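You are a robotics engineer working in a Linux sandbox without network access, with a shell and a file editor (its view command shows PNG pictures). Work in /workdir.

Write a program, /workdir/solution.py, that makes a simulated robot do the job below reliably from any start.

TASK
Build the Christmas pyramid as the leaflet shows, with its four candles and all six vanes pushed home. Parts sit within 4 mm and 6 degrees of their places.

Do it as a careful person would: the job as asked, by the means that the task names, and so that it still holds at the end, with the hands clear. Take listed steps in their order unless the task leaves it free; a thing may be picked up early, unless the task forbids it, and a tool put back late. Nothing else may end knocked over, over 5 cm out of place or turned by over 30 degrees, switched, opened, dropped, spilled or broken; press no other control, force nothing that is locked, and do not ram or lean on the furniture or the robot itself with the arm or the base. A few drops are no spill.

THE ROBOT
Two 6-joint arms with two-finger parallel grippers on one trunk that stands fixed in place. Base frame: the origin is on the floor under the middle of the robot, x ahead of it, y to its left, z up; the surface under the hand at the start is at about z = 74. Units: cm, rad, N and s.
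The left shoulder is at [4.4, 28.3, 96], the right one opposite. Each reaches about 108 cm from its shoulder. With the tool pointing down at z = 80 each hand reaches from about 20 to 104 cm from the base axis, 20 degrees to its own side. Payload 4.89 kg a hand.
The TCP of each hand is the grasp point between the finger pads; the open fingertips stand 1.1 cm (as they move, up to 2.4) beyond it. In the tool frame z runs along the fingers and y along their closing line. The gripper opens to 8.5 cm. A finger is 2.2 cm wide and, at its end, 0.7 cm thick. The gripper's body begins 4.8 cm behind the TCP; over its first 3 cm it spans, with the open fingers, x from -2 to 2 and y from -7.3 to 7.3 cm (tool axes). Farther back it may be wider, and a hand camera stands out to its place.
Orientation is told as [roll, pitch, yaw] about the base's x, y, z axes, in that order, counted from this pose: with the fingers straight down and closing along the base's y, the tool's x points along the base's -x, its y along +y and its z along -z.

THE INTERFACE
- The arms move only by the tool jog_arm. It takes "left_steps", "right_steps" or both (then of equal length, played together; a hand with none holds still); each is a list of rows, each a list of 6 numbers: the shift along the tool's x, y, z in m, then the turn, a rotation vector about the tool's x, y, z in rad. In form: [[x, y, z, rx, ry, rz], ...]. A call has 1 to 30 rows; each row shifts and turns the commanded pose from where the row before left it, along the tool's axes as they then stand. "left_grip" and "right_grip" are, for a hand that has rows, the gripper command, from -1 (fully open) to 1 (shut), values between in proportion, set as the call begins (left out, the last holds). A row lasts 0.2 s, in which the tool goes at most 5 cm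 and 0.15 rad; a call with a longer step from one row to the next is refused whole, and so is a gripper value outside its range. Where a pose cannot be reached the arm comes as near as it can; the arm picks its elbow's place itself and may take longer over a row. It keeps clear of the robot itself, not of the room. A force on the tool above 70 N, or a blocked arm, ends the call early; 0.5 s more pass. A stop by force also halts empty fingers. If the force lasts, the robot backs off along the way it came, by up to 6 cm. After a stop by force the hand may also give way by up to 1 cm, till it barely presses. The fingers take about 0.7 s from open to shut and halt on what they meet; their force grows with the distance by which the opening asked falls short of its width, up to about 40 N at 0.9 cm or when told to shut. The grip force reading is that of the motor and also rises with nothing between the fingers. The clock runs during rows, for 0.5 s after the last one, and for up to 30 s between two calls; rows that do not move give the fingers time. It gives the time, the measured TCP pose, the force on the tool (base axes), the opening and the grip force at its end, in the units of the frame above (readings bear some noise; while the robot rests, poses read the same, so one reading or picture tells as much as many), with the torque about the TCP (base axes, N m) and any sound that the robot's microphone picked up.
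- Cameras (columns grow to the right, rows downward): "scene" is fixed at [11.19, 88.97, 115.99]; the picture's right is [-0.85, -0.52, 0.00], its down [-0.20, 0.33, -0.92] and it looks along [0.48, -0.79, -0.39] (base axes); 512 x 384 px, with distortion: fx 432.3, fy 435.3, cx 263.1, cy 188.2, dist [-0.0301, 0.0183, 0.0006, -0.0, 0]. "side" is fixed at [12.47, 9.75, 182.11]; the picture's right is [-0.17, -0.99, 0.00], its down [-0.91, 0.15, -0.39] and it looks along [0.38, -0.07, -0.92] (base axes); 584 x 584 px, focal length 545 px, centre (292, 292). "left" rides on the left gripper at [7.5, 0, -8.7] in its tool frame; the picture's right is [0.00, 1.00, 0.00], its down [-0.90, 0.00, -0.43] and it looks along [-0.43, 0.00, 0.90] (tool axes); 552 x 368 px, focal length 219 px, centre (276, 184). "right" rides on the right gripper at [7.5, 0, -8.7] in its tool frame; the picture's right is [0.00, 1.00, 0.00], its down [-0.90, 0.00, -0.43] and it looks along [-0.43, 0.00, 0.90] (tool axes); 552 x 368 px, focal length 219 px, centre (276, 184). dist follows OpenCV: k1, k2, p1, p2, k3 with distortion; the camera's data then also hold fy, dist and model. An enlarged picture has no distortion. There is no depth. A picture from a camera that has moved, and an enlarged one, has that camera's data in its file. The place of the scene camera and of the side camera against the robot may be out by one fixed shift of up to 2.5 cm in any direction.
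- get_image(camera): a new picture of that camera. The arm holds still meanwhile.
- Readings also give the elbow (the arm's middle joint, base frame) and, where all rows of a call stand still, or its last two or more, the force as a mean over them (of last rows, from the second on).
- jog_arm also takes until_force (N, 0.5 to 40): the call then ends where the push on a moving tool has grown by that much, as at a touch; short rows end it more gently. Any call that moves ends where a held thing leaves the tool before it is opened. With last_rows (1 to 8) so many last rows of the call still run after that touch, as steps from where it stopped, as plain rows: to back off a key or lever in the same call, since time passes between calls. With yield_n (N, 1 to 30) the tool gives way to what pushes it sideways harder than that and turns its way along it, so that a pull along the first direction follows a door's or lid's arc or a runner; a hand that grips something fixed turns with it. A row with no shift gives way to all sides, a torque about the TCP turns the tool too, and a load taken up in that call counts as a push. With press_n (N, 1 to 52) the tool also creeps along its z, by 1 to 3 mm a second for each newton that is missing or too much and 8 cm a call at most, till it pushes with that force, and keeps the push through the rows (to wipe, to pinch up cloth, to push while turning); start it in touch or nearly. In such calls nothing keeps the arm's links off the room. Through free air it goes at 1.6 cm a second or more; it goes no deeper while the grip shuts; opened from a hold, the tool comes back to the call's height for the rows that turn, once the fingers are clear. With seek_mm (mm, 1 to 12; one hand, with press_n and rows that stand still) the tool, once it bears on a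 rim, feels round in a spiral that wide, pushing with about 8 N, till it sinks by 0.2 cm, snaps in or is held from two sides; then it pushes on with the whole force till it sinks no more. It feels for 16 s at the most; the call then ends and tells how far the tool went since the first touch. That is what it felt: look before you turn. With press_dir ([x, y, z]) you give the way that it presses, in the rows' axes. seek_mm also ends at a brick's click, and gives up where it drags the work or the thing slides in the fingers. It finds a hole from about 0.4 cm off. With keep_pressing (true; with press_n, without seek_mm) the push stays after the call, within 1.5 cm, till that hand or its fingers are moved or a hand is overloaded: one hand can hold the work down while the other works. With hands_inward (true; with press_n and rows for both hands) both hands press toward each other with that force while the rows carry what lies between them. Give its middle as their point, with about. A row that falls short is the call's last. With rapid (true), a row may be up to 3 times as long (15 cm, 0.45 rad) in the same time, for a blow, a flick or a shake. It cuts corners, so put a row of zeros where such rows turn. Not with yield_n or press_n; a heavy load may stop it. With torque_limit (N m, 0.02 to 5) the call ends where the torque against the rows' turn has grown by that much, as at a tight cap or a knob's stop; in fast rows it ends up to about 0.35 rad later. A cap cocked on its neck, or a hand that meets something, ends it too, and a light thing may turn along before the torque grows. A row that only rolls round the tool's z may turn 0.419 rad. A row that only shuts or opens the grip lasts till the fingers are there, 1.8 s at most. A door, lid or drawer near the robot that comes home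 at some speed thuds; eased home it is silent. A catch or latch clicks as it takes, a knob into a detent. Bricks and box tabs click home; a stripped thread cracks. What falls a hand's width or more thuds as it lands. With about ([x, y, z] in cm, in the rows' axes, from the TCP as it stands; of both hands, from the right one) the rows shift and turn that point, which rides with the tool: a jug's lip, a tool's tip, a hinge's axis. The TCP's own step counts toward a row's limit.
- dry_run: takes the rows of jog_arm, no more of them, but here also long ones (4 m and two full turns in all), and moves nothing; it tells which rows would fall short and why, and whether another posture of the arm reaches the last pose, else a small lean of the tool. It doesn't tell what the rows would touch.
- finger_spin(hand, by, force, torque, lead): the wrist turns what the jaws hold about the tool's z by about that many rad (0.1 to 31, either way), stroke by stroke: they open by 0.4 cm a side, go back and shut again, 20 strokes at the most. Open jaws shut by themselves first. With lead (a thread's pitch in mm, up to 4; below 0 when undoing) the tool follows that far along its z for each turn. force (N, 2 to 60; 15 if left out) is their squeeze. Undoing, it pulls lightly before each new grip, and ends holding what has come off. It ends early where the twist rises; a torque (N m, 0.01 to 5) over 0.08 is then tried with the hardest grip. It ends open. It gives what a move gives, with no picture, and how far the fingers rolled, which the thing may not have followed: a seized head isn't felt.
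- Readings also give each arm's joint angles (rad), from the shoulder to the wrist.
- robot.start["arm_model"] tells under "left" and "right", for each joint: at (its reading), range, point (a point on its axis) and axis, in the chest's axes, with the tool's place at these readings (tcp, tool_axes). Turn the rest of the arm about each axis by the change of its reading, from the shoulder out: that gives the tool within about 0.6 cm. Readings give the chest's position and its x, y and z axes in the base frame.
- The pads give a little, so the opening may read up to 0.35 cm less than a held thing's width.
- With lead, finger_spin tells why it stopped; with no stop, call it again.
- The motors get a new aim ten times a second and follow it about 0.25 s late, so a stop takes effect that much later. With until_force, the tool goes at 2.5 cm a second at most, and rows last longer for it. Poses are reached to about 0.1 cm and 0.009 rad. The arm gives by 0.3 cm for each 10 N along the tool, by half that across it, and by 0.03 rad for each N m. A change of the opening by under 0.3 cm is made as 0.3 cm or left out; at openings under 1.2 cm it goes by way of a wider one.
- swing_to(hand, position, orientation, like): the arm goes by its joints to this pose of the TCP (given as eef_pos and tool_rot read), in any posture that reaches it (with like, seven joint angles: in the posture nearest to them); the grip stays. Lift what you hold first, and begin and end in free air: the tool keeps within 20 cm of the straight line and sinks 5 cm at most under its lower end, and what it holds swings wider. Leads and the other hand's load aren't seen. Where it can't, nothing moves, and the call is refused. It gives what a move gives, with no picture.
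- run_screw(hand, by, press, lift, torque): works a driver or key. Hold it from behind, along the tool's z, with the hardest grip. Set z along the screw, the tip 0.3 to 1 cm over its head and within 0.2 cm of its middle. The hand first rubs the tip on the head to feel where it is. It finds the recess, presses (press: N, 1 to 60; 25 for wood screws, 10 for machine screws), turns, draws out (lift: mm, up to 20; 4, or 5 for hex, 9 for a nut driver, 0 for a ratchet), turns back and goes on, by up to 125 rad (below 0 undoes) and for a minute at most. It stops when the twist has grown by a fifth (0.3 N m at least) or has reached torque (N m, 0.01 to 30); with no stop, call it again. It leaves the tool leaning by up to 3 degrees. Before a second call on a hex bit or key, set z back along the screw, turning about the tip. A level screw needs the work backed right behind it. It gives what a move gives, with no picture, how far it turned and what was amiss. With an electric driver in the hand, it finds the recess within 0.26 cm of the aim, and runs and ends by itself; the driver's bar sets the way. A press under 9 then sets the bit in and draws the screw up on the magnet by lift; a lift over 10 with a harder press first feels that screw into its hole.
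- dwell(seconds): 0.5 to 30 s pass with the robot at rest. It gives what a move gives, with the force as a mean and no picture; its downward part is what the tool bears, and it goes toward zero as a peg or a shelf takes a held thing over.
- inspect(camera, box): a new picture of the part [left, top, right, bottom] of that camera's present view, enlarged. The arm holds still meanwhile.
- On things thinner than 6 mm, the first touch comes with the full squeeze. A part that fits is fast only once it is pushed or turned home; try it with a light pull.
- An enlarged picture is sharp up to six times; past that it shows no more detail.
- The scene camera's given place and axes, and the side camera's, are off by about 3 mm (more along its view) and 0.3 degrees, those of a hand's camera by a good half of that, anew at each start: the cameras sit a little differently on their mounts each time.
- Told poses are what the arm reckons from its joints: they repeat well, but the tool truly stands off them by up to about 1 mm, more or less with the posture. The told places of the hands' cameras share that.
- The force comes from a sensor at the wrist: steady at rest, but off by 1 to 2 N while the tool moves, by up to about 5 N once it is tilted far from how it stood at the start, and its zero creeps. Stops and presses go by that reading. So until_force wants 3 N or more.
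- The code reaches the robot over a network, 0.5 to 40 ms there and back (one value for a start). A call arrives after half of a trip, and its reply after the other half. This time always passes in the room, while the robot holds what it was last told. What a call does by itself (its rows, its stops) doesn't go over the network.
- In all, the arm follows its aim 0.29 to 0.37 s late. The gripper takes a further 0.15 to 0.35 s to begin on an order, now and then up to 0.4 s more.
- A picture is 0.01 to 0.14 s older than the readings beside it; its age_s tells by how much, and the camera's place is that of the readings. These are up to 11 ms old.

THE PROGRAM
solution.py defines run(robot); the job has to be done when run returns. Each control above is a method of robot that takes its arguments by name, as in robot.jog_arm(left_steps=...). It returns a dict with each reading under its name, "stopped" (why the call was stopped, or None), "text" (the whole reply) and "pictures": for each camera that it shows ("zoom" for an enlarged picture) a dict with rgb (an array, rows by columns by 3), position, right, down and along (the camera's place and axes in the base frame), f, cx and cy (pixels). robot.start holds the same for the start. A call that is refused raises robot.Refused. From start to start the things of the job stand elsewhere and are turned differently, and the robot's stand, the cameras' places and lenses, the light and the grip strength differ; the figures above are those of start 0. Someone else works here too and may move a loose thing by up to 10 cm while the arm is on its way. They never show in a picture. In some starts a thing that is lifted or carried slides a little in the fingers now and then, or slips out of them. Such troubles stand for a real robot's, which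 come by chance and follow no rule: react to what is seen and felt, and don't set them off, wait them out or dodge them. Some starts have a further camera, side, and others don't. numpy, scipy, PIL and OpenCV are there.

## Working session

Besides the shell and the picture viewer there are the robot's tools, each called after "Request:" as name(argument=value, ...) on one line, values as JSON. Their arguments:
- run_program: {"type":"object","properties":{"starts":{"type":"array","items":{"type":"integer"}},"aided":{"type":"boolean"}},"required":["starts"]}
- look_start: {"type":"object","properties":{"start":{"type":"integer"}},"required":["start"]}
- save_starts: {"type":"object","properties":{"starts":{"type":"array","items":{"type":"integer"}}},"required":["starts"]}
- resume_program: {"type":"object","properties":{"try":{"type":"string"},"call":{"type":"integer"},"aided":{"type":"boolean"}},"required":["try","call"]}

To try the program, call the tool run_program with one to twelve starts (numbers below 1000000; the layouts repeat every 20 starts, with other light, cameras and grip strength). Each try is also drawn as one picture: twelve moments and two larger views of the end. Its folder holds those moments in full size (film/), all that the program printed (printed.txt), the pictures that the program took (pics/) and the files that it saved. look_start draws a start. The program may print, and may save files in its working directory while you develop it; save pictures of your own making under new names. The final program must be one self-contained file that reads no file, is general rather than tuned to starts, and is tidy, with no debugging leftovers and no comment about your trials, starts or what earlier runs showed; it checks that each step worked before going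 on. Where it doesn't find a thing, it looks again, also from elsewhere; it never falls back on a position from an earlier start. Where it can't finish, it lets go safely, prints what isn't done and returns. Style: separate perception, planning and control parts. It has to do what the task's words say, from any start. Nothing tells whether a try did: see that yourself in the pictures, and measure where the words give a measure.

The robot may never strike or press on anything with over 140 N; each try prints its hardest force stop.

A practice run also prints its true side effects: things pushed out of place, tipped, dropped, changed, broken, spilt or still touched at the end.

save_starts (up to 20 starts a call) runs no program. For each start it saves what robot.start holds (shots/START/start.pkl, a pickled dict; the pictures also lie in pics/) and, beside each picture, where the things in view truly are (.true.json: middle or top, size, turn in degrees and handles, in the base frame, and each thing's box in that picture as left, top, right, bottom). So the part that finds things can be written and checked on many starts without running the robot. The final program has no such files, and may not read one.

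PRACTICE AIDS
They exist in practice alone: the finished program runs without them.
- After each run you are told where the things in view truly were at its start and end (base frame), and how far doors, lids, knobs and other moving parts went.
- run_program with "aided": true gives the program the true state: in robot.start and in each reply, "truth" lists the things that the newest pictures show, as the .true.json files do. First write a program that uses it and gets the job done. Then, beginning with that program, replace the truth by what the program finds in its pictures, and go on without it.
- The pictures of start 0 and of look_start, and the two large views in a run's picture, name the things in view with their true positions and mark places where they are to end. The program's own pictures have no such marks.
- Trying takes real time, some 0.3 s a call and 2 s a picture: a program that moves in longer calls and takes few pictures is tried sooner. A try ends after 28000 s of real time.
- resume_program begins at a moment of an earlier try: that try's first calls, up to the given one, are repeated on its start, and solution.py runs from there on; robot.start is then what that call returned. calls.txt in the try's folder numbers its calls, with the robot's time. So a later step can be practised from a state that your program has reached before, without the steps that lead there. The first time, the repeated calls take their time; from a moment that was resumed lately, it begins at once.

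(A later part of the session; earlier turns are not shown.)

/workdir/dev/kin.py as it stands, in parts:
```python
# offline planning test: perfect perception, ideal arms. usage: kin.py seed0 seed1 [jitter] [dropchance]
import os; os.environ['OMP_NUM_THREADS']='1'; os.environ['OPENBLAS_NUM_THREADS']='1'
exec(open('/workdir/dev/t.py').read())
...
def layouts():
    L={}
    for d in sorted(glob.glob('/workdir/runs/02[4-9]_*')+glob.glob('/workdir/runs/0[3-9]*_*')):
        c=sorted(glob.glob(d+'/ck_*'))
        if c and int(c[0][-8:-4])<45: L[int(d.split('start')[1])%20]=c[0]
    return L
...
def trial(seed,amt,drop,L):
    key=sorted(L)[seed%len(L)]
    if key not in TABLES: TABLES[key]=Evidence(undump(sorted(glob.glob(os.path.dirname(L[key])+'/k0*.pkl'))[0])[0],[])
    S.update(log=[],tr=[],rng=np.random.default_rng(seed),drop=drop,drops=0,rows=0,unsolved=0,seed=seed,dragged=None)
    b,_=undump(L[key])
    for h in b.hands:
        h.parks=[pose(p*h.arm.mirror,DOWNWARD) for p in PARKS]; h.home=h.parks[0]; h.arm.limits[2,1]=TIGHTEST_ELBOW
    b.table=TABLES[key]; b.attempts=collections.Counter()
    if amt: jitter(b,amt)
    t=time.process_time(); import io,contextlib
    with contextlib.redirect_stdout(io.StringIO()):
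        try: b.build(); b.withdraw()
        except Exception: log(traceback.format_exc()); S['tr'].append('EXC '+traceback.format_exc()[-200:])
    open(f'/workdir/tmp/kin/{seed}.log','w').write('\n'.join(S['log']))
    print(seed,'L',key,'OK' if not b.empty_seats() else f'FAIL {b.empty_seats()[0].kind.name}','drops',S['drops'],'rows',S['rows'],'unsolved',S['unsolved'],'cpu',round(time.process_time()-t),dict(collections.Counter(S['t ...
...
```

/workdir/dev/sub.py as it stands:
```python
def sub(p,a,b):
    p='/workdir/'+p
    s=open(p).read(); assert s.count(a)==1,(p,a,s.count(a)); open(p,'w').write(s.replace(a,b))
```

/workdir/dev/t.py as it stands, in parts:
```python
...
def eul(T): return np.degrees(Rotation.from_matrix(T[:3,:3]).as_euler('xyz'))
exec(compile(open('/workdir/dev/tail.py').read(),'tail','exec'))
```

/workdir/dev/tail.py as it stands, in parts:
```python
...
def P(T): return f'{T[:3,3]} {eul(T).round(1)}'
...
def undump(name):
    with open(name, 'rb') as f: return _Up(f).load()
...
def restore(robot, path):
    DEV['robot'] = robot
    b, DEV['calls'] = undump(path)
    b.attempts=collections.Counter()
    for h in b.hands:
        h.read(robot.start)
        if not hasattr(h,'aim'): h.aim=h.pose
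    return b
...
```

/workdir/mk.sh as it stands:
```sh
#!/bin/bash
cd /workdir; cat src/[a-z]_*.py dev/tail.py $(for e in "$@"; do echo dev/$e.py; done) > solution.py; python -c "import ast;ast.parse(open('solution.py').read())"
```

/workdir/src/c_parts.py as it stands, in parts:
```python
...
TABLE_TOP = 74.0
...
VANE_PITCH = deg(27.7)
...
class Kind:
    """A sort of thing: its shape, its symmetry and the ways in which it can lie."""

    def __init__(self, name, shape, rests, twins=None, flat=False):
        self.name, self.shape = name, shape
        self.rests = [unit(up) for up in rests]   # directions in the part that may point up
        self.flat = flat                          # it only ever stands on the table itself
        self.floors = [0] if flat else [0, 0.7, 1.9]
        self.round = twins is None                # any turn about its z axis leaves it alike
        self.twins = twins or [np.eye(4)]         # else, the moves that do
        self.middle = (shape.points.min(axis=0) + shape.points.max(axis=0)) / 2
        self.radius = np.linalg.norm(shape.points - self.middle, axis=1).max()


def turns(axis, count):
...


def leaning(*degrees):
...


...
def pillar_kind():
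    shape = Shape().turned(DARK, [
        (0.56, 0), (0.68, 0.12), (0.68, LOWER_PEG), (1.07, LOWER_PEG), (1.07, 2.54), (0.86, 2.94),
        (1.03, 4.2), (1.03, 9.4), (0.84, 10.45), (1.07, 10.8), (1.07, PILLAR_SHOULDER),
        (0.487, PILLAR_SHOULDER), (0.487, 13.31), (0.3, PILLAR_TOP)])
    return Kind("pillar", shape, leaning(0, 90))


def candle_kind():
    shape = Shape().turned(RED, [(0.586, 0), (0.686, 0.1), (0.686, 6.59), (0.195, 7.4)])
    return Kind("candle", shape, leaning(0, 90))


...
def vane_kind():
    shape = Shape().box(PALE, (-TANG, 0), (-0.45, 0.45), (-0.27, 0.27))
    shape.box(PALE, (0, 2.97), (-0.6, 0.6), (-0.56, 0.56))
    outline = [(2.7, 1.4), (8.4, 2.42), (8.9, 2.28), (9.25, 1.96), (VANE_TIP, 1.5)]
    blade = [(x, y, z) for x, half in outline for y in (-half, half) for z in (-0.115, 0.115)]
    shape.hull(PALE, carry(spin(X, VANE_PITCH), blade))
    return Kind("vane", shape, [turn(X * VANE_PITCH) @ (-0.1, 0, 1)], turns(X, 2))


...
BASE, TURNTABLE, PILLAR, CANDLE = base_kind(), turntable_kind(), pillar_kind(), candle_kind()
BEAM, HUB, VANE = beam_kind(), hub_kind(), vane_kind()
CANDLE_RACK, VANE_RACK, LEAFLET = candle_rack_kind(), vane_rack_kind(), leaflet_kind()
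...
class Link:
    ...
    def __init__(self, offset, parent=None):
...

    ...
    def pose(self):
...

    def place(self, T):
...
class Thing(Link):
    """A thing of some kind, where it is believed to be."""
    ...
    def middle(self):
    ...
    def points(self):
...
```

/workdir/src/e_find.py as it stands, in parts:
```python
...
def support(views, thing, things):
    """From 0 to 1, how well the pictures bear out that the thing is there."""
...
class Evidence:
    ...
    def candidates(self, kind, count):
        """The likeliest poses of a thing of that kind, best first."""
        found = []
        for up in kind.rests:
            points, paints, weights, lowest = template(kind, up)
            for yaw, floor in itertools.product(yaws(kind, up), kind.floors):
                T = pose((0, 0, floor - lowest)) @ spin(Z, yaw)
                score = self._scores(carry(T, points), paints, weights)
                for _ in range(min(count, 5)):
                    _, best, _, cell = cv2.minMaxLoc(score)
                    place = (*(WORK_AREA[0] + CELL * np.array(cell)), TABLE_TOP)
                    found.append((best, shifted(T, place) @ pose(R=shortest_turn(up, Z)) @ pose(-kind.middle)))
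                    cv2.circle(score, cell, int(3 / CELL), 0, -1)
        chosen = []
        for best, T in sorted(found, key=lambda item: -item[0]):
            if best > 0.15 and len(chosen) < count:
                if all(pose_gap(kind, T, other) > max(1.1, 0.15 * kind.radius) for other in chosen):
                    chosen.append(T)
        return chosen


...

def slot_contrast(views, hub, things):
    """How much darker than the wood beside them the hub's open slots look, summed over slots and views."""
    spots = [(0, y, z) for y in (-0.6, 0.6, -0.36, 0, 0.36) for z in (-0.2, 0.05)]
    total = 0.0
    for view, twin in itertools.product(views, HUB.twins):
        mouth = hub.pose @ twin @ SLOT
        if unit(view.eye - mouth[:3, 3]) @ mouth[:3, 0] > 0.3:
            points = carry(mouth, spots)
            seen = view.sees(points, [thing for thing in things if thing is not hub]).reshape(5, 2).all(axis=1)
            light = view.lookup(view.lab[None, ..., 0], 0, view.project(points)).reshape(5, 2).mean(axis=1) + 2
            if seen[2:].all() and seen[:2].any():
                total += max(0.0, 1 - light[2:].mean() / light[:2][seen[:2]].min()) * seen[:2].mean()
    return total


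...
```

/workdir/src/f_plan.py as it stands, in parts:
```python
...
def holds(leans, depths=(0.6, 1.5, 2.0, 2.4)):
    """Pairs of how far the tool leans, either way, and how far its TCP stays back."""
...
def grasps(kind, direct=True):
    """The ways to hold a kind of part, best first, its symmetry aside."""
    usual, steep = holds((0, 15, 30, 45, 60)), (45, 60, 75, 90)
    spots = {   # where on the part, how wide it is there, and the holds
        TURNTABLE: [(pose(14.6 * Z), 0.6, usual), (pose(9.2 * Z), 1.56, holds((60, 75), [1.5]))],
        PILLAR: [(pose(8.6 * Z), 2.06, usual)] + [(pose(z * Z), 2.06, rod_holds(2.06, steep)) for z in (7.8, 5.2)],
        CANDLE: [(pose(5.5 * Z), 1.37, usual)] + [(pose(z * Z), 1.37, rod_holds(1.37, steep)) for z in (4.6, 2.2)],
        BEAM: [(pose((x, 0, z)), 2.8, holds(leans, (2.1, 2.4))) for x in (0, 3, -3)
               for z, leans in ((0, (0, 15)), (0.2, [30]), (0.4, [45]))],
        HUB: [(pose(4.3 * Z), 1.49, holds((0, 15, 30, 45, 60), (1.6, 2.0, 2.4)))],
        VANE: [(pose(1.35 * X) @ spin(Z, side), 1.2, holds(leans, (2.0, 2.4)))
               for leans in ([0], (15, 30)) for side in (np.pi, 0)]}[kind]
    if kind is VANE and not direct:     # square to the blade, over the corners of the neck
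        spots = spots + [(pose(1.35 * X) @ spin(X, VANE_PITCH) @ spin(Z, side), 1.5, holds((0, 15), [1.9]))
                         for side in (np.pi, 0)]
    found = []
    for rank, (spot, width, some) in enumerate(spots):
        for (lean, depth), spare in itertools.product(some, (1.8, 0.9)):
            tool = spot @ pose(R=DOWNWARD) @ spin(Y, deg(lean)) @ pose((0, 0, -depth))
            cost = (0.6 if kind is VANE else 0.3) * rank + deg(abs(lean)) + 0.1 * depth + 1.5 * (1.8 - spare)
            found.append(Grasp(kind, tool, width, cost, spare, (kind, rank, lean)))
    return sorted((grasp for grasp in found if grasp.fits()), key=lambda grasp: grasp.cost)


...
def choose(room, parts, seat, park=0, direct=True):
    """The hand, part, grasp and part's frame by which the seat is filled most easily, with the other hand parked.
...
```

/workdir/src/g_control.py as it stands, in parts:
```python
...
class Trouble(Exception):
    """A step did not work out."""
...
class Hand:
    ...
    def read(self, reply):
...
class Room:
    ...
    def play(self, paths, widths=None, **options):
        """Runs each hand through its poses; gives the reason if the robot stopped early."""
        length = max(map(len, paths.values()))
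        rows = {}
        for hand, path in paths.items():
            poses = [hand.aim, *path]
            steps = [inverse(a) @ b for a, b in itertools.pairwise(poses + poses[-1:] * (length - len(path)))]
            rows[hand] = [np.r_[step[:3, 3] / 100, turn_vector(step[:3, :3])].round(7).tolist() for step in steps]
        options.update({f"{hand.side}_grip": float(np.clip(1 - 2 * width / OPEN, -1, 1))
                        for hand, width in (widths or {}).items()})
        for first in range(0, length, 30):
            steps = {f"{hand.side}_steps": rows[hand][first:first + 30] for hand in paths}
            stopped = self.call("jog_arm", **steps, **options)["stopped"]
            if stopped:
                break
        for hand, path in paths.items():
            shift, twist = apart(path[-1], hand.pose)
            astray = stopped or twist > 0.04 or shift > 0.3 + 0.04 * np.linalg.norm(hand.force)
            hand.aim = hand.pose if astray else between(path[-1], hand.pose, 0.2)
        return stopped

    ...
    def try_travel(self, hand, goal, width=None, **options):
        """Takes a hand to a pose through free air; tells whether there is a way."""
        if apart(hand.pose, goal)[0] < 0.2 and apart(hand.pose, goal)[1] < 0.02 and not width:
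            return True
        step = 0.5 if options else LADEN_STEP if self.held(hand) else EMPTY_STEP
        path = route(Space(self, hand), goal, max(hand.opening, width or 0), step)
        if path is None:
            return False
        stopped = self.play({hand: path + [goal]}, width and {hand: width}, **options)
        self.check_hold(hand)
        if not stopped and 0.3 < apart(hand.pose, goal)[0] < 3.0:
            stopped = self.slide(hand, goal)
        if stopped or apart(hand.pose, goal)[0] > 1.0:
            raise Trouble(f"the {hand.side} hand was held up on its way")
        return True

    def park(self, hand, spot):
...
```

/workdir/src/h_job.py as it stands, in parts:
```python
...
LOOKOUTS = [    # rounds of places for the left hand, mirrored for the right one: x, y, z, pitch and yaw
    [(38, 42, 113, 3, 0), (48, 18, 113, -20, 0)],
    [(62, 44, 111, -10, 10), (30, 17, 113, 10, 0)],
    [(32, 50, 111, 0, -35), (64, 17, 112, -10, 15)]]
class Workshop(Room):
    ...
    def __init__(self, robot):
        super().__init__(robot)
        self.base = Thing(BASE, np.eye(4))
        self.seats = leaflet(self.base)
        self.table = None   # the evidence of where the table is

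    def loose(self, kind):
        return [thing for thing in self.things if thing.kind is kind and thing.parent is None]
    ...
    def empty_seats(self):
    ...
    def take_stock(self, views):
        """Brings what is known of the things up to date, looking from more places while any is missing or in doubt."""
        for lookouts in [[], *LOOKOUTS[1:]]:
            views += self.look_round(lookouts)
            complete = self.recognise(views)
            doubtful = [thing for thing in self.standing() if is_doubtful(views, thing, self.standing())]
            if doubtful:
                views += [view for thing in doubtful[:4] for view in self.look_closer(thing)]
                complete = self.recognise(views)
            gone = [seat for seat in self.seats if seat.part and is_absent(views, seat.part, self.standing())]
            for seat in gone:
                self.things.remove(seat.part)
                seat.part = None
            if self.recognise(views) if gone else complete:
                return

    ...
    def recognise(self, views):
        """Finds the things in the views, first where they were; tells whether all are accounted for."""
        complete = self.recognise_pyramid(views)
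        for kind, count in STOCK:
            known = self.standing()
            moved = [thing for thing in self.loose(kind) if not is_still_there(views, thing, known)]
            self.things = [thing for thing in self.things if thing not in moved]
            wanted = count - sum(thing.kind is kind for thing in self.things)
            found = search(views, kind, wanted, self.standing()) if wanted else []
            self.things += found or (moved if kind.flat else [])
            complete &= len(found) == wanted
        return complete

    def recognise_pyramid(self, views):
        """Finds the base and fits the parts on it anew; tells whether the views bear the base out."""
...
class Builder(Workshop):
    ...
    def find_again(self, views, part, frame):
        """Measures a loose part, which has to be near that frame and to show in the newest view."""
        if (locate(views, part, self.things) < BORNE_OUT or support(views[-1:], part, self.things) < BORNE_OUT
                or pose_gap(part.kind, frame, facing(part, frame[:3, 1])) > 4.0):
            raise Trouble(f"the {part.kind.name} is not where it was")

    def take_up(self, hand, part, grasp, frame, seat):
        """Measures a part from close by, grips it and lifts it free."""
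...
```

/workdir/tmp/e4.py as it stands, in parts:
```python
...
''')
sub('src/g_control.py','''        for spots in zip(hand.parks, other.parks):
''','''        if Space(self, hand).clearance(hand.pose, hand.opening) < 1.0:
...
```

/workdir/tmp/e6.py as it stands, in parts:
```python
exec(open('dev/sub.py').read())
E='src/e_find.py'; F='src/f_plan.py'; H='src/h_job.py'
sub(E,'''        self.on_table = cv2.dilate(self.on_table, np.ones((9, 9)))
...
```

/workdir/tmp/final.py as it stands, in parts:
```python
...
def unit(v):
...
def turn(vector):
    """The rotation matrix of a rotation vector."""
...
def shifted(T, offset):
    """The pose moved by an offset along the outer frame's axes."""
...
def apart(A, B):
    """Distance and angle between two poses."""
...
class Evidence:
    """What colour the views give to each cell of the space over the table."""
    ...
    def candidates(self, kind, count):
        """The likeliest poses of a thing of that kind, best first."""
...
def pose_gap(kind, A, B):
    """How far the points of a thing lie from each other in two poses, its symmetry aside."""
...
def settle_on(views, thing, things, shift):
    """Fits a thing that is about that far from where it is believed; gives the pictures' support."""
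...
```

```bash
cd /workdir; python - <<'E'
exec(open('dev/sub.py').read())
sub('src/c_parts.py',"""    def __init__(self, name, shape, rests, twins=None, flat=False):
        self.name, self.shape = name, shape
        self.rests = [unit(up) for up in rests]   # directions in the part that may point up
""","""    def __init__(self, name, shape, rests, twins=None, flat=False, propped=()):
        self.name, self.shape = name, shape
        self.rests = [unit(up) for up in rests]   # directions in the part that may point up
        self.propped = [*map(unit, propped)]      # and those that may if one end lies on something
""")
sub('src/c_parts.py','Kind("pillar", shape, leaning(0, 90))','Kind("pillar", shape, leaning(0, 90), propped=leaning(78, 102))')
sub('src/c_parts.py','Kind("candle", shape, leaning(0, 90))','Kind("candle", shape, leaning(0, 90), propped=leaning(66, 114))')
sub('src/c_parts.py',"""    return Kind("vane", shape, [turn(X * VANE_PITCH) @ (-0.1, 0, 1)], turns(X, 2))""","""    ups = [turn(X * VANE_PITCH) @ up for up in leaning(-6, -24, 12)]
    return Kind("vane", shape, ups[:1], turns(X, 2), propped=ups[1:])""")
sub('src/e_find.py',"        for up in kind.rests:\n            points, paints","        for up in kind.rests + kind.propped:\n            points, paints")
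sub('src/e_find.py',"""def slot_contrast(""","""def keep_above_table(thing):
    thing.place(shifted(thing.pose, max(0.0, TABLE_TOP - thing.points[:, 2].min()) * Z))


def slot_contrast(""")
sub('src/f_plan.py',"1.2, holds(leans, (2.0, 2.4)))","1.2, holds(leans, (2.0, 2.4, 2.55)))")
sub('src/h_job.py',"""            complete &= len(found) == wanted
""","""            complete &= len(found) == wanted
            for thing in self.loose(kind):
                keep_above_table(thing)
""")
sub('src/h_job.py',"""            raise Trouble(f"the {part.kind.name} is not where it was")

    def take_up""","""            self.clues = views[-1:]
            raise Trouble(f"the {part.kind.name} is not where it was")
        keep_above_table(part)

    def take_up""")
sub('src/h_job.py',"""        self.table = None   # the evidence of where the table is
""","""        self.table = None   # the evidence of where the table is
        self.clues = []     # close views that have shown a belief to be wrong
""")
sub('src/h_job.py',"""        for lookouts in [[], *LOOKOUTS[1:]]:
""","""        views, self.clues = views + self.clues, []
        for lookouts in [[], *LOOKOUTS[1:]]:
""")
sub('src/g_control.py',"""        if stopped or apart(hand.pose, goal)[0] > 1.0:
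            raise Trouble(f"the {hand.side} hand was held up on its way")
        return True
""","""        if stopped:
            raise Trouble(f"the {hand.side} hand was held up on its way")
        return apart(hand.pose, goal)[0] < 1.0
""")
sub('src/g_control.py',"tells whether there is a way.","tells whether it got there.")
sub('dev/tail.py',"    b.attempts=collections.Counter()\n","    b.attempts=collections.Counter(); b.clues=[]\n")
E
grep -n "Evidence(views" src/*; cat > tmp/x.py <<'E'
exec(open('/workdir/dev/t.py').read())
b,_=undump(f'runs/035_start23/ck_0165.pkl')
views,things=undump('runs/035_start23/k0165.pkl')
fv=undump('runs/035_start23/f0169.pkl')[0]
for name,vs in (('far',views),('clue',views+fv[-1:])):
    b,_=undump(f'runs/035_start23/ck_0165.pkl')
    if name=='far': b.things=[t for t in b.things if not(t.kind is CANDLE and t.middle[1]<21)]
    t=time.process_time(); print(name,b.recognise(vs),time.process_time()-t)
    for t in b.loose(CANDLE): print(t.middle,t.pose[:3,2],round(support(vs,t,b.things),2))
    b.attempts=collections.Counter(); c=choose(b,[t for t in b.loose(CANDLE) if t.middle[1]<21],b.empty_seats()[0]); print(c and (c[0].side,c[2].family))
b,_=undump(f'runs/035_start10/ck_0950.pkl'); b.attempts=collections.Counter(); p=b.loose(VANE)[0]; keep_above_table(p); c=choose(b,[p],b.empty_seats()[0]); print(c and (c[0].side,c[2].family,c[2].tool[:3,3],c[2].opening))
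E
python tmp/x.py
```

```text
src/e_find.py:244:    for T in Evidence(views, others).candidates(BASE, 10):
src/e_find.py:265:        try_places(Evidence(views, things + found).candidates(kind, 5 * (count - len(found)) + 3))
src/h_job.py:69:        self.table = Evidence(views, [])
far True 7.342733317
[35.782 40.401 78.264] [-0.063  0.027  0.998] 0.96
[35.623 34.232 78.275] [-0.025  0.029  0.999] 0.96
[35.517 28.369 78.248] [ 0.014 -0.108  0.994] 0.88
[35.034 18.051 77.676] [-0.164 -0.856 -0.49 ] 0.95
('left', (<__main__.Kind object at 0x7fb52a897a80>, 1, -60))
clue True 7.5213228270000005
[35.782 40.401 78.264] [-0.063  0.027  0.998] 0.96
[35.623 34.232 78.275] [-0.025  0.029  0.999] 0.96
[35.517 28.369 78.248] [ 0.014 -0.108  0.994] 0.88
[35.242 17.612 76.238] [0.243 0.905 0.349] 0.95
('left', (<__main__.Kind object at 0x7fb52a897a80>, 0, 45))
('right', (<__main__.Kind object at 0x7fb52b7cb570>, 0, 0), array([1.35, 0.  , 2.55]), 3.0)
```

```bash
cd /workdir; (timeout 560 python dev/kin.py 400:412 2 0.06 > tmp/k1.txt & timeout 560 python dev/kin.py 412:424 2 0.06 > tmp/k2.txt; wait); cut -c1-190 tmp/k1.txt tmp/k2.txt; ./mk.sh full drops
```

```text
400 L 0 FAIL pillar drops 1 rows 946 unsolved 0 cpu 115 {'the other hand finds no place to look from': 1, 'there is no pillar that a hand can get at': 3, 'the pillar needs another grip': 1}
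401 L 1 FAIL candle drops 1 rows 1210 unsolved 0 cpu 128 {'there is no candle that a hand can get at': 6}
402 L 2 OK drops 0 rows 2676 unsolved 0 cpu 30 {}
403 L 3 OK drops 2 rows 2974 unsolved 0 cpu 41 {}
404 L 4 OK drops 1 rows 2887 unsolved 0 cpu 46 {}
405 L 5 OK drops 1 rows 2726 unsolved 0 cpu 36 {}
406 L 6 OK drops 1 rows 2715 unsolved 0 cpu 39 {}
407 L 7 OK drops 1 rows 2894 unsolved 0 cpu 63 {'there is no pillar that a hand can get at': 1}
412 L 12 OK drops 1 rows 2677 unsolved 0 cpu 29 {}
413 L 13 OK drops 1 rows 2952 unsolved 0 cpu 58 {'there is no candle that a hand can get at': 2}
414 L 14 FAIL hub drops 1 rows 1560 unsolved 0 cpu 20 {'there is no hub that a hand can get at': 5}
415 L 15 OK drops 1 rows 2945 unsolved 0 cpu 36 {'the vane needs another grip': 1}
416 L 16 OK drops 0 rows 2629 unsolved 0 cpu 29 {}
417 L 17 OK drops 0 rows 2632 unsolved 0 cpu 34 {}
418 L 18 OK drops 3 rows 3384 unsolved 0 cpu 81 {'there is no candle that a hand can get at': 1, 'the candle needs another grip': 1}
419 L 19 FAIL beam drops 0 rows 1599 unsolved 0 cpu 27 {'there is no beam that a hand can get at': 6}
420 L 0 FAIL candle drops 1 rows 1782 unsolved 0 cpu 127 {'there is no candle that a hand can get at': 4, 'the candle needs another grip': 1}
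421 L 1 OK drops 0 rows 2616 unsolved 0 cpu 29 {}
422 L 2 OK drops 0 rows 2667 unsolved 0 cpu 26 {}
```

```bash
cd /workdir; sed -i 's/b=undump(f.\/workdir\/tmp\/kin\/{s}.pkl.); seat/b=undump(f"\/workdir\/tmp\/kin\/{s}.pkl"); seat/' dev/why.py; python dev/why.py 419 400 401 420 | cut -c1-260; grep -h "DROP\|DRAG\|LAID" tmp/kin/{400,401,420}.log | cut -c1-150
```

```text
== 419 beam seat [47.477  4.331 88.13 ] [  0.    0.  -90.3] ['TROUBLE there is no beam that a hand can get at ', 'TROUBLE there is no beam that a hand can get at ']
 part [37.173 45.228 74.295] [-8.   1.3 74.1] gap 14.8
   left n 84 reach 72 bestgrip 0.25 pick 0 end 84
   right n 84 reach 0 bestgrip 0.25 pick 0 end 84
== 400 pillar seat [47.747 -9.553 75.82 ] [  0.    0.  -80.7] ['TROUBLE the other hand finds no place to look from ', 'DROP pillar [ 51.3 -14.7  75.1] up [1. 0. 0.]']
 part [ 83.157 -35.896  75.07 ] [ 38.5 -90.    0. ] gap 10.5
   left n 104 reach 0 bestgrip 0.73 pick 0 end 88
   right n 104 reach 80 bestgrip 0.73 pick 51 end 88
== 401 candle seat [62.865 -7.468 75.82 ] [  0.    0.  -86.4] ['DROP candle [63.6 14.8 74.7] up [1. 0. 0.]', 'TROUBLE there is no candle that a hand can get at ']
 part [65.347 18.031 74.645] [ 62. -90.   0.] gap 0.2
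   left n 104 reach 60 bestgrip -0.26 pick 0 end 84
   right n 104 reach 20 bestgrip -0.26 pick 0 end 74
== 420 candle seat [54.838 -7.182 75.82 ] [  0.    0.  -83.3] ['DROP candle [47.9 11.2 74.7] up [1. 0. 0.]', 'TROUBLE there is no candle that a hand can get at ']
 part [77.278 28.145 74.645] [  2.5 -90.    0. ] gap 8.2
   left n 104 reach 64 bestgrip 0.33 pick 14 end 88
   right n 104 reach 40 bestgrip 0.33 pick 0 end 88
DROP pillar [ 51.3 -14.7  75.1] up [1. 0. 0.]
DRAG [ 53.4 -14.7  75.1]
DRAG [ 55.4 -14.1  75.1]
DRAG [ 57.5 -13.6  75.1]
LAID pillar [ 83.157 -35.896  75.22 ] [ 38.5 -90.    0. ]
DROP candle [63.6 14.8 74.7] up [1. 0. 0.]
DROP candle [47.9 11.2 74.7] up [1. 0. 0.]
DRAG [50.  11.2 74.7]
DRAG [52.1 11.2 74.7]
DRAG [54.2 11.2 74.7]
DRAG [56.3 10.7 74.7]
LAID candle [77.278 28.145 74.795] [  2.5 -90.    0. ]
```

```bash
cd /workdir; grep -h "stock" runs/034_start19/log.txt | head -2 | tr ' ' '\n' | tr '\n' ' ' | sed 's/vane:\[[^]]*\]\/[0-9.]* //g' | cut -c1-900; grep -h "beam" runs/034_start19/log.txt | grep -v stock | cut -c1-170; ls -d runs/*start19 runs/*start39 2>/dev/null; python - <<'E'
import sys; sys.argv=sys.argv[:1]
exec(open('/workdir/dev/kin.py').read())
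L=layouts(); print(L[19]); b,_=undump(L[19]); print([(P(t.pose)) for t in b.loose(BEAM)])
E
```

```text
[22 16s] stock 8 complete base:[48.9  4.4 75.7]/0.4 candle rack:[60.6 31.6 74.8]/0.59 vane rack:[ 46.5 -23.2  75.6]/0.55 leaflet:[82.6  5.9 87. ]/0.92 turntable:[75.7 43.2 82.2]/0.81 beam:[39.  32.  74.4]/0.91 candle:[54.2 40.9 78.4]/0.85 candle:[53.7 34.7 78.3]/0.78 candle:[53.3 28.5 78.1]/0.67 candle:[52.9 22.4 78.1]/0.58 pillar:[66.3 21.8 81. ]/0.81 pillar:[66.7 28.3 81.2]/0.8 hub:[ 37.2 -19.4  76.9]/0.84 [25 49s] stock 9 complete base:[48.8  4.3 75.7]/0.38 candle rack:[60.5 31.5 74.9]/0.64 vane rack:[ 46.5 -23.2  75.5]/0.55 leaflet:[82.6  5.9 87. ]/0.93 turntable:[75.8 43.2 82.1]/0.81 beam:[39.  32.  74.3]/0.69 candle:[54.2 40.9 78.4]/0.85 candle:[53.7 34.7 78.3]/0.78 candle:[53.5 28.7 78.2]/0.75 candle:[53.1 22.4 78.2]/0.74 pillar:[66.3 21.8 81. ]/0.81 pillar:[66.6 28.3 81.2]/0.8 hub:[ 37.2 -19.4  76.9]/0.9 
[248 456s] CHOOSE (0, True) 4.6 beam left [39.  32.  74.3] grasp [0.  0.  2.4] [180.   0. 180.] cpu 0.13
[252 470s]   fit beam 1 0.86 [-0.11 -0.28  0.22] [ 5.8 -0.2  0.8]
[254 471s]   fit beam 2 0.94 [-0.01 -0.04  0.11] [ 2.1 -0.8 -0.4]
[261 488s]   fit beam 1 0.94 [-0.03  0.    0.02] [-0.  -0.1 -0.1]
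[265 496s]   meas beam sup 0.88 0.94 seat [ 0.06 -0.   -0.04] [-0.1 -0.  -0.1] part [-0.02 -0.    0.03] [-0.3 -0.5  0. ] 
[283 528s]   insert beam OK [0. 0. 0.]  5.34(0.14,-0.04):0.0 4.48(0.12,-0.07):0.1 4.08:-0.2 3.46:-0.3 2.26:0.4 1.21:0.3 0.45 0.09:-0.4 0.06:4.4
[288 533s]   meas beam sup 0.75 0.97 seat [0.03 0.   0.03] [ 0.1 -0.1 -0. ] part [ 0.02 -0.02  0.04] [-0.5 -0.   0.2] SEATED
runs/034_start19
/workdir/runs/034_start19/ck_0025.pkl
['[39.016 32.047 74.295] [-8.   1.3 75.6]']
```

```bash
cd /workdir; cat > tmp/x.py <<'E'
import os; os.environ['OMP_NUM_THREADS']='1'
exec(open('/workdir/dev/t.py').read())
for d in sorted(glob.glob('runs/028_*')+glob.glob('runs/03[45]_*')+glob.glob('runs/026_*'))[int(sys.argv[1])::2]:
    views,things=undump(sorted(glob.glob(d+'/k0*.pkl'))[0]); out=[]
    for kind in (BASE,CANDLE_RACK,VANE_RACK,LEAFLET):
        true=[t for t in things if t.kind is kind][0]; good=[0];bad=[0]
        known=[t for t in things if t.kind.flat and [BASE,CANDLE_RACK,VANE_RACK,LEAFLET].index(t.kind)<[BASE,CANDLE_RACK,VANE_RACK,LEAFLET].index(kind)]
        for T in Evidence(views,known).candidates(kind,10 if kind is BASE else 8):
            t=Thing(kind,T); s=settle_on(views,t,known,0.6)
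            (good if pose_gap(kind,t.pose,true.pose)<1.2 else bad).append(s)
        out.append(f'{max(good):.2f}/{max(bad):.2f}')
    print(d[5:],*out,'| parts min',round(min(support(views,t,things) for t in things if not t.kind.flat),2),'mounts',*[(v.mount.offset[:3,3]).round(2) for v in views[:3:2]],flush=True)
E
(python tmp/x.py 0 > tmp/k1.txt & python tmp/x.py 1 > tmp/k2.txt; wait); sort tmp/k1.txt tmp/k2.txt
```

```text
026_start6 0.80/0.59 0.75/0.39 0.68/0.54 0.80/0.65 | parts min 0.72 mounts [ 7.62  0.05 -8.96] [ 7.58 -0.01 -8.55]
026_start8 0.68/0.50 0.73/0.44 0.68/0.56 0.74/0.31 | parts min 0.66 mounts [ 7.47 -0.14 -8.73] [ 7.54  0.01 -8.76]
028_start12 0.83/0.59 0.84/0.41 0.63/0.52 0.93/0.53 | parts min 0.57 mounts [ 7.72 -0.11 -9.2 ] [ 7.53 -0.11 -8.75]
028_start14 0.74/0.53 0.70/0.40 0.66/0.59 0.62/0.54 | parts min 0.73 mounts [ 7.63 -0.1  -8.71] [ 7.45 -0.11 -8.65]
028_start8 0.73/0.53 0.77/0.50 0.69/0.55 0.69/0.29 | parts min 0.69 mounts [ 7.47 -0.14 -8.73] [ 7.55  0.01 -8.76]
034_start12 0.80/0.56 0.88/0.44 0.61/0.49 0.94/0.54 | parts min 0.62 mounts [ 7.72 -0.11 -9.2 ] [ 7.53 -0.12 -8.75]
034_start17 0.67/0.51 0.72/0.45 0.61/0.57 0.66/0.38 | parts min 0.57 mounts [ 7.4   0.11 -8.59] [ 7.53 -0.01 -8.61]
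034_start19 0.68/0.48 0.55/0.33 0.50/0.30 0.91/0.30 | parts min 0.58 mounts [ 7.57 -0.19 -8.53] [ 7.3   0.03 -8.53]
035_start23 0.81/0.58 0.88/0.50 0.60/0.54 0.83/0.40 | parts min 0.75 mounts [ 7.31  0.19 -8.63] [ 7.61  0.06 -8.51]
035_start45 0.76/0.55 0.77/0.34 0.62/0.56 0.74/0.45 | parts min 0.72 mounts [ 7.72 -0.02 -8.67] [ 7.58 -0.   -9.26]Traceback (most recent call last):
  File "/workdir/tmp/x.py", line 6, in <module>
    true=[t for t in things if t.kind is kind][0]; good=[0];bad=[0]
         ~~~~~~~~~~~~~~~~~~~~~~~~~~~~~~~~~~~~~^^^
IndexError: list index out of range
```

```bash
cd /workdir; for d in runs/02[4-8]_* runs/03[45]_*; do grep -m1 "stock" $d/log.txt | grep INCOMPLETE | sed "s|^|$d |" | sed 's/:\[[^]]*\]//g' | cut -c1-260; done; echo; for d in runs/028_* runs/03[45]_*; do echo $d $(grep -m1 "stock" $d/log.txt | sed 's/:\[[^]]*\]//g' | grep -o "base/[0-9.]*\|[a-z]* rack/[0-9.]*\|leaflet/[0-9.]*"); done
```

```text
runs/026_start4 [22 16s] stock 8 INCOMPLETE base/0.78 candle rack/0.89 vane rack/0.85 turntable/0.91 vane/0.93 vane/0.92 vane/0.9 vane/0.89 vane/0.88 vane/0.85 beam/0.95 candle/0.97 candle/0.96 candle/0.93 candle/0.92 pillar/0.84 pillar/0.81 hub/0.9

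runs/028_start11 base/0.68 candle rack/0.82 vane rack/0.8 leaflet/0.75
runs/028_start12 base/0.79 candle rack/0.89 vane rack/0.69 leaflet/0.93
runs/028_start13 base/0.8 candle rack/0.87 vane rack/0.7 leaflet/0.99
runs/028_start14 base/0.7 candle rack/0.81 vane rack/0.78 leaflet/0.62
runs/028_start15 base/0.71 candle rack/0.84 vane rack/0.79 leaflet/0.8
runs/028_start8 base/0.71 candle rack/0.88 vane rack/0.79 leaflet/0.69
runs/034_start10 base/0.77 candle rack/0.9 vane rack/0.72 leaflet/0.98
runs/034_start12 base/0.77 candle rack/0.93 vane rack/0.65 leaflet/0.94
runs/034_start16 base/0.64 candle rack/0.86 vane rack/0.67 leaflet/0.85
runs/034_start17 base/0.67 candle rack/0.77 vane rack/0.75 leaflet/0.66
runs/034_start18 base/0.8 candle rack/0.97 vane rack/0.76 leaflet/0.7
runs/034_start19 base/0.4 candle rack/0.59 vane rack/0.55 leaflet/0.92
runs/035_start10 base/0.78 candle rack/0.9 vane rack/0.75 leaflet/0.98
runs/035_start23 base/0.77 candle rack/0.96 vane rack/0.73 leaflet/0.83
runs/035_start36 base/0.8 candle rack/0.94 vane rack/0.74 leaflet/0.85
runs/035_start45 base/0.76 candle rack/0.87 vane rack/0.75 leaflet/0.74
```

```bash
cd /workdir && wc -l src/* && grep -n "BARELY_SHOWN\|BORNE_OUT\|SETBACKS" src/*
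```

```text
   122 src/a_geom.py
   144 src/b_shape.py
   273 src/c_parts.py
   206 src/d_fit.py
   390 src/e_find.py
   413 src/f_plan.py
   184 src/g_control.py
   417 src/h_job.py
  2149 total
src/e_find.py:211:BORNE_OUT, BARELY_SHOWN = 0.45, 0.3     # levels of support
src/e_find.py:222:    return support(views, thing, things) < (BARELY_SHOWN if thing.parent else 0.62)
src/e_find.py:234:    if best_fit(views, thing, things, [loose_slack(thing, 0.3)]) > BORNE_OUT:
src/e_find.py:242:    best = (BORNE_OUT, base.offset)
src/e_find.py:248:    return best[0] > BORNE_OUT
src/e_find.py:259:            if scores[k] > BORNE_OUT and len(found) < count and not overlaps(tried[k], things + found):
src/h_job.py:153:        if seat_borne < BORNE_OUT:
src/h_job.py:155:        return part_borne > BORNE_OUT
src/h_job.py:162:SETBACKS = 8    # at any one stage of the job
src/h_job.py:188:        if views and (locate(views, part, self.things) < BORNE_OUT or pose_gap(part.kind, known, part.pose) > 1.0):
src/h_job.py:205:        if (locate(views, part, self.things) < BORNE_OUT or support(views[-1:], part, self.things) < BORNE_OUT
src/h_job.py:272:        if locate([view], self.base, self.things) < BORNE_OUT:
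src/h_job.py:274:        if in_hand < BARELY_SHOWN:
src/h_job.py:387:        while max(setbacks.values(), default=0) < SETBACKS:
```

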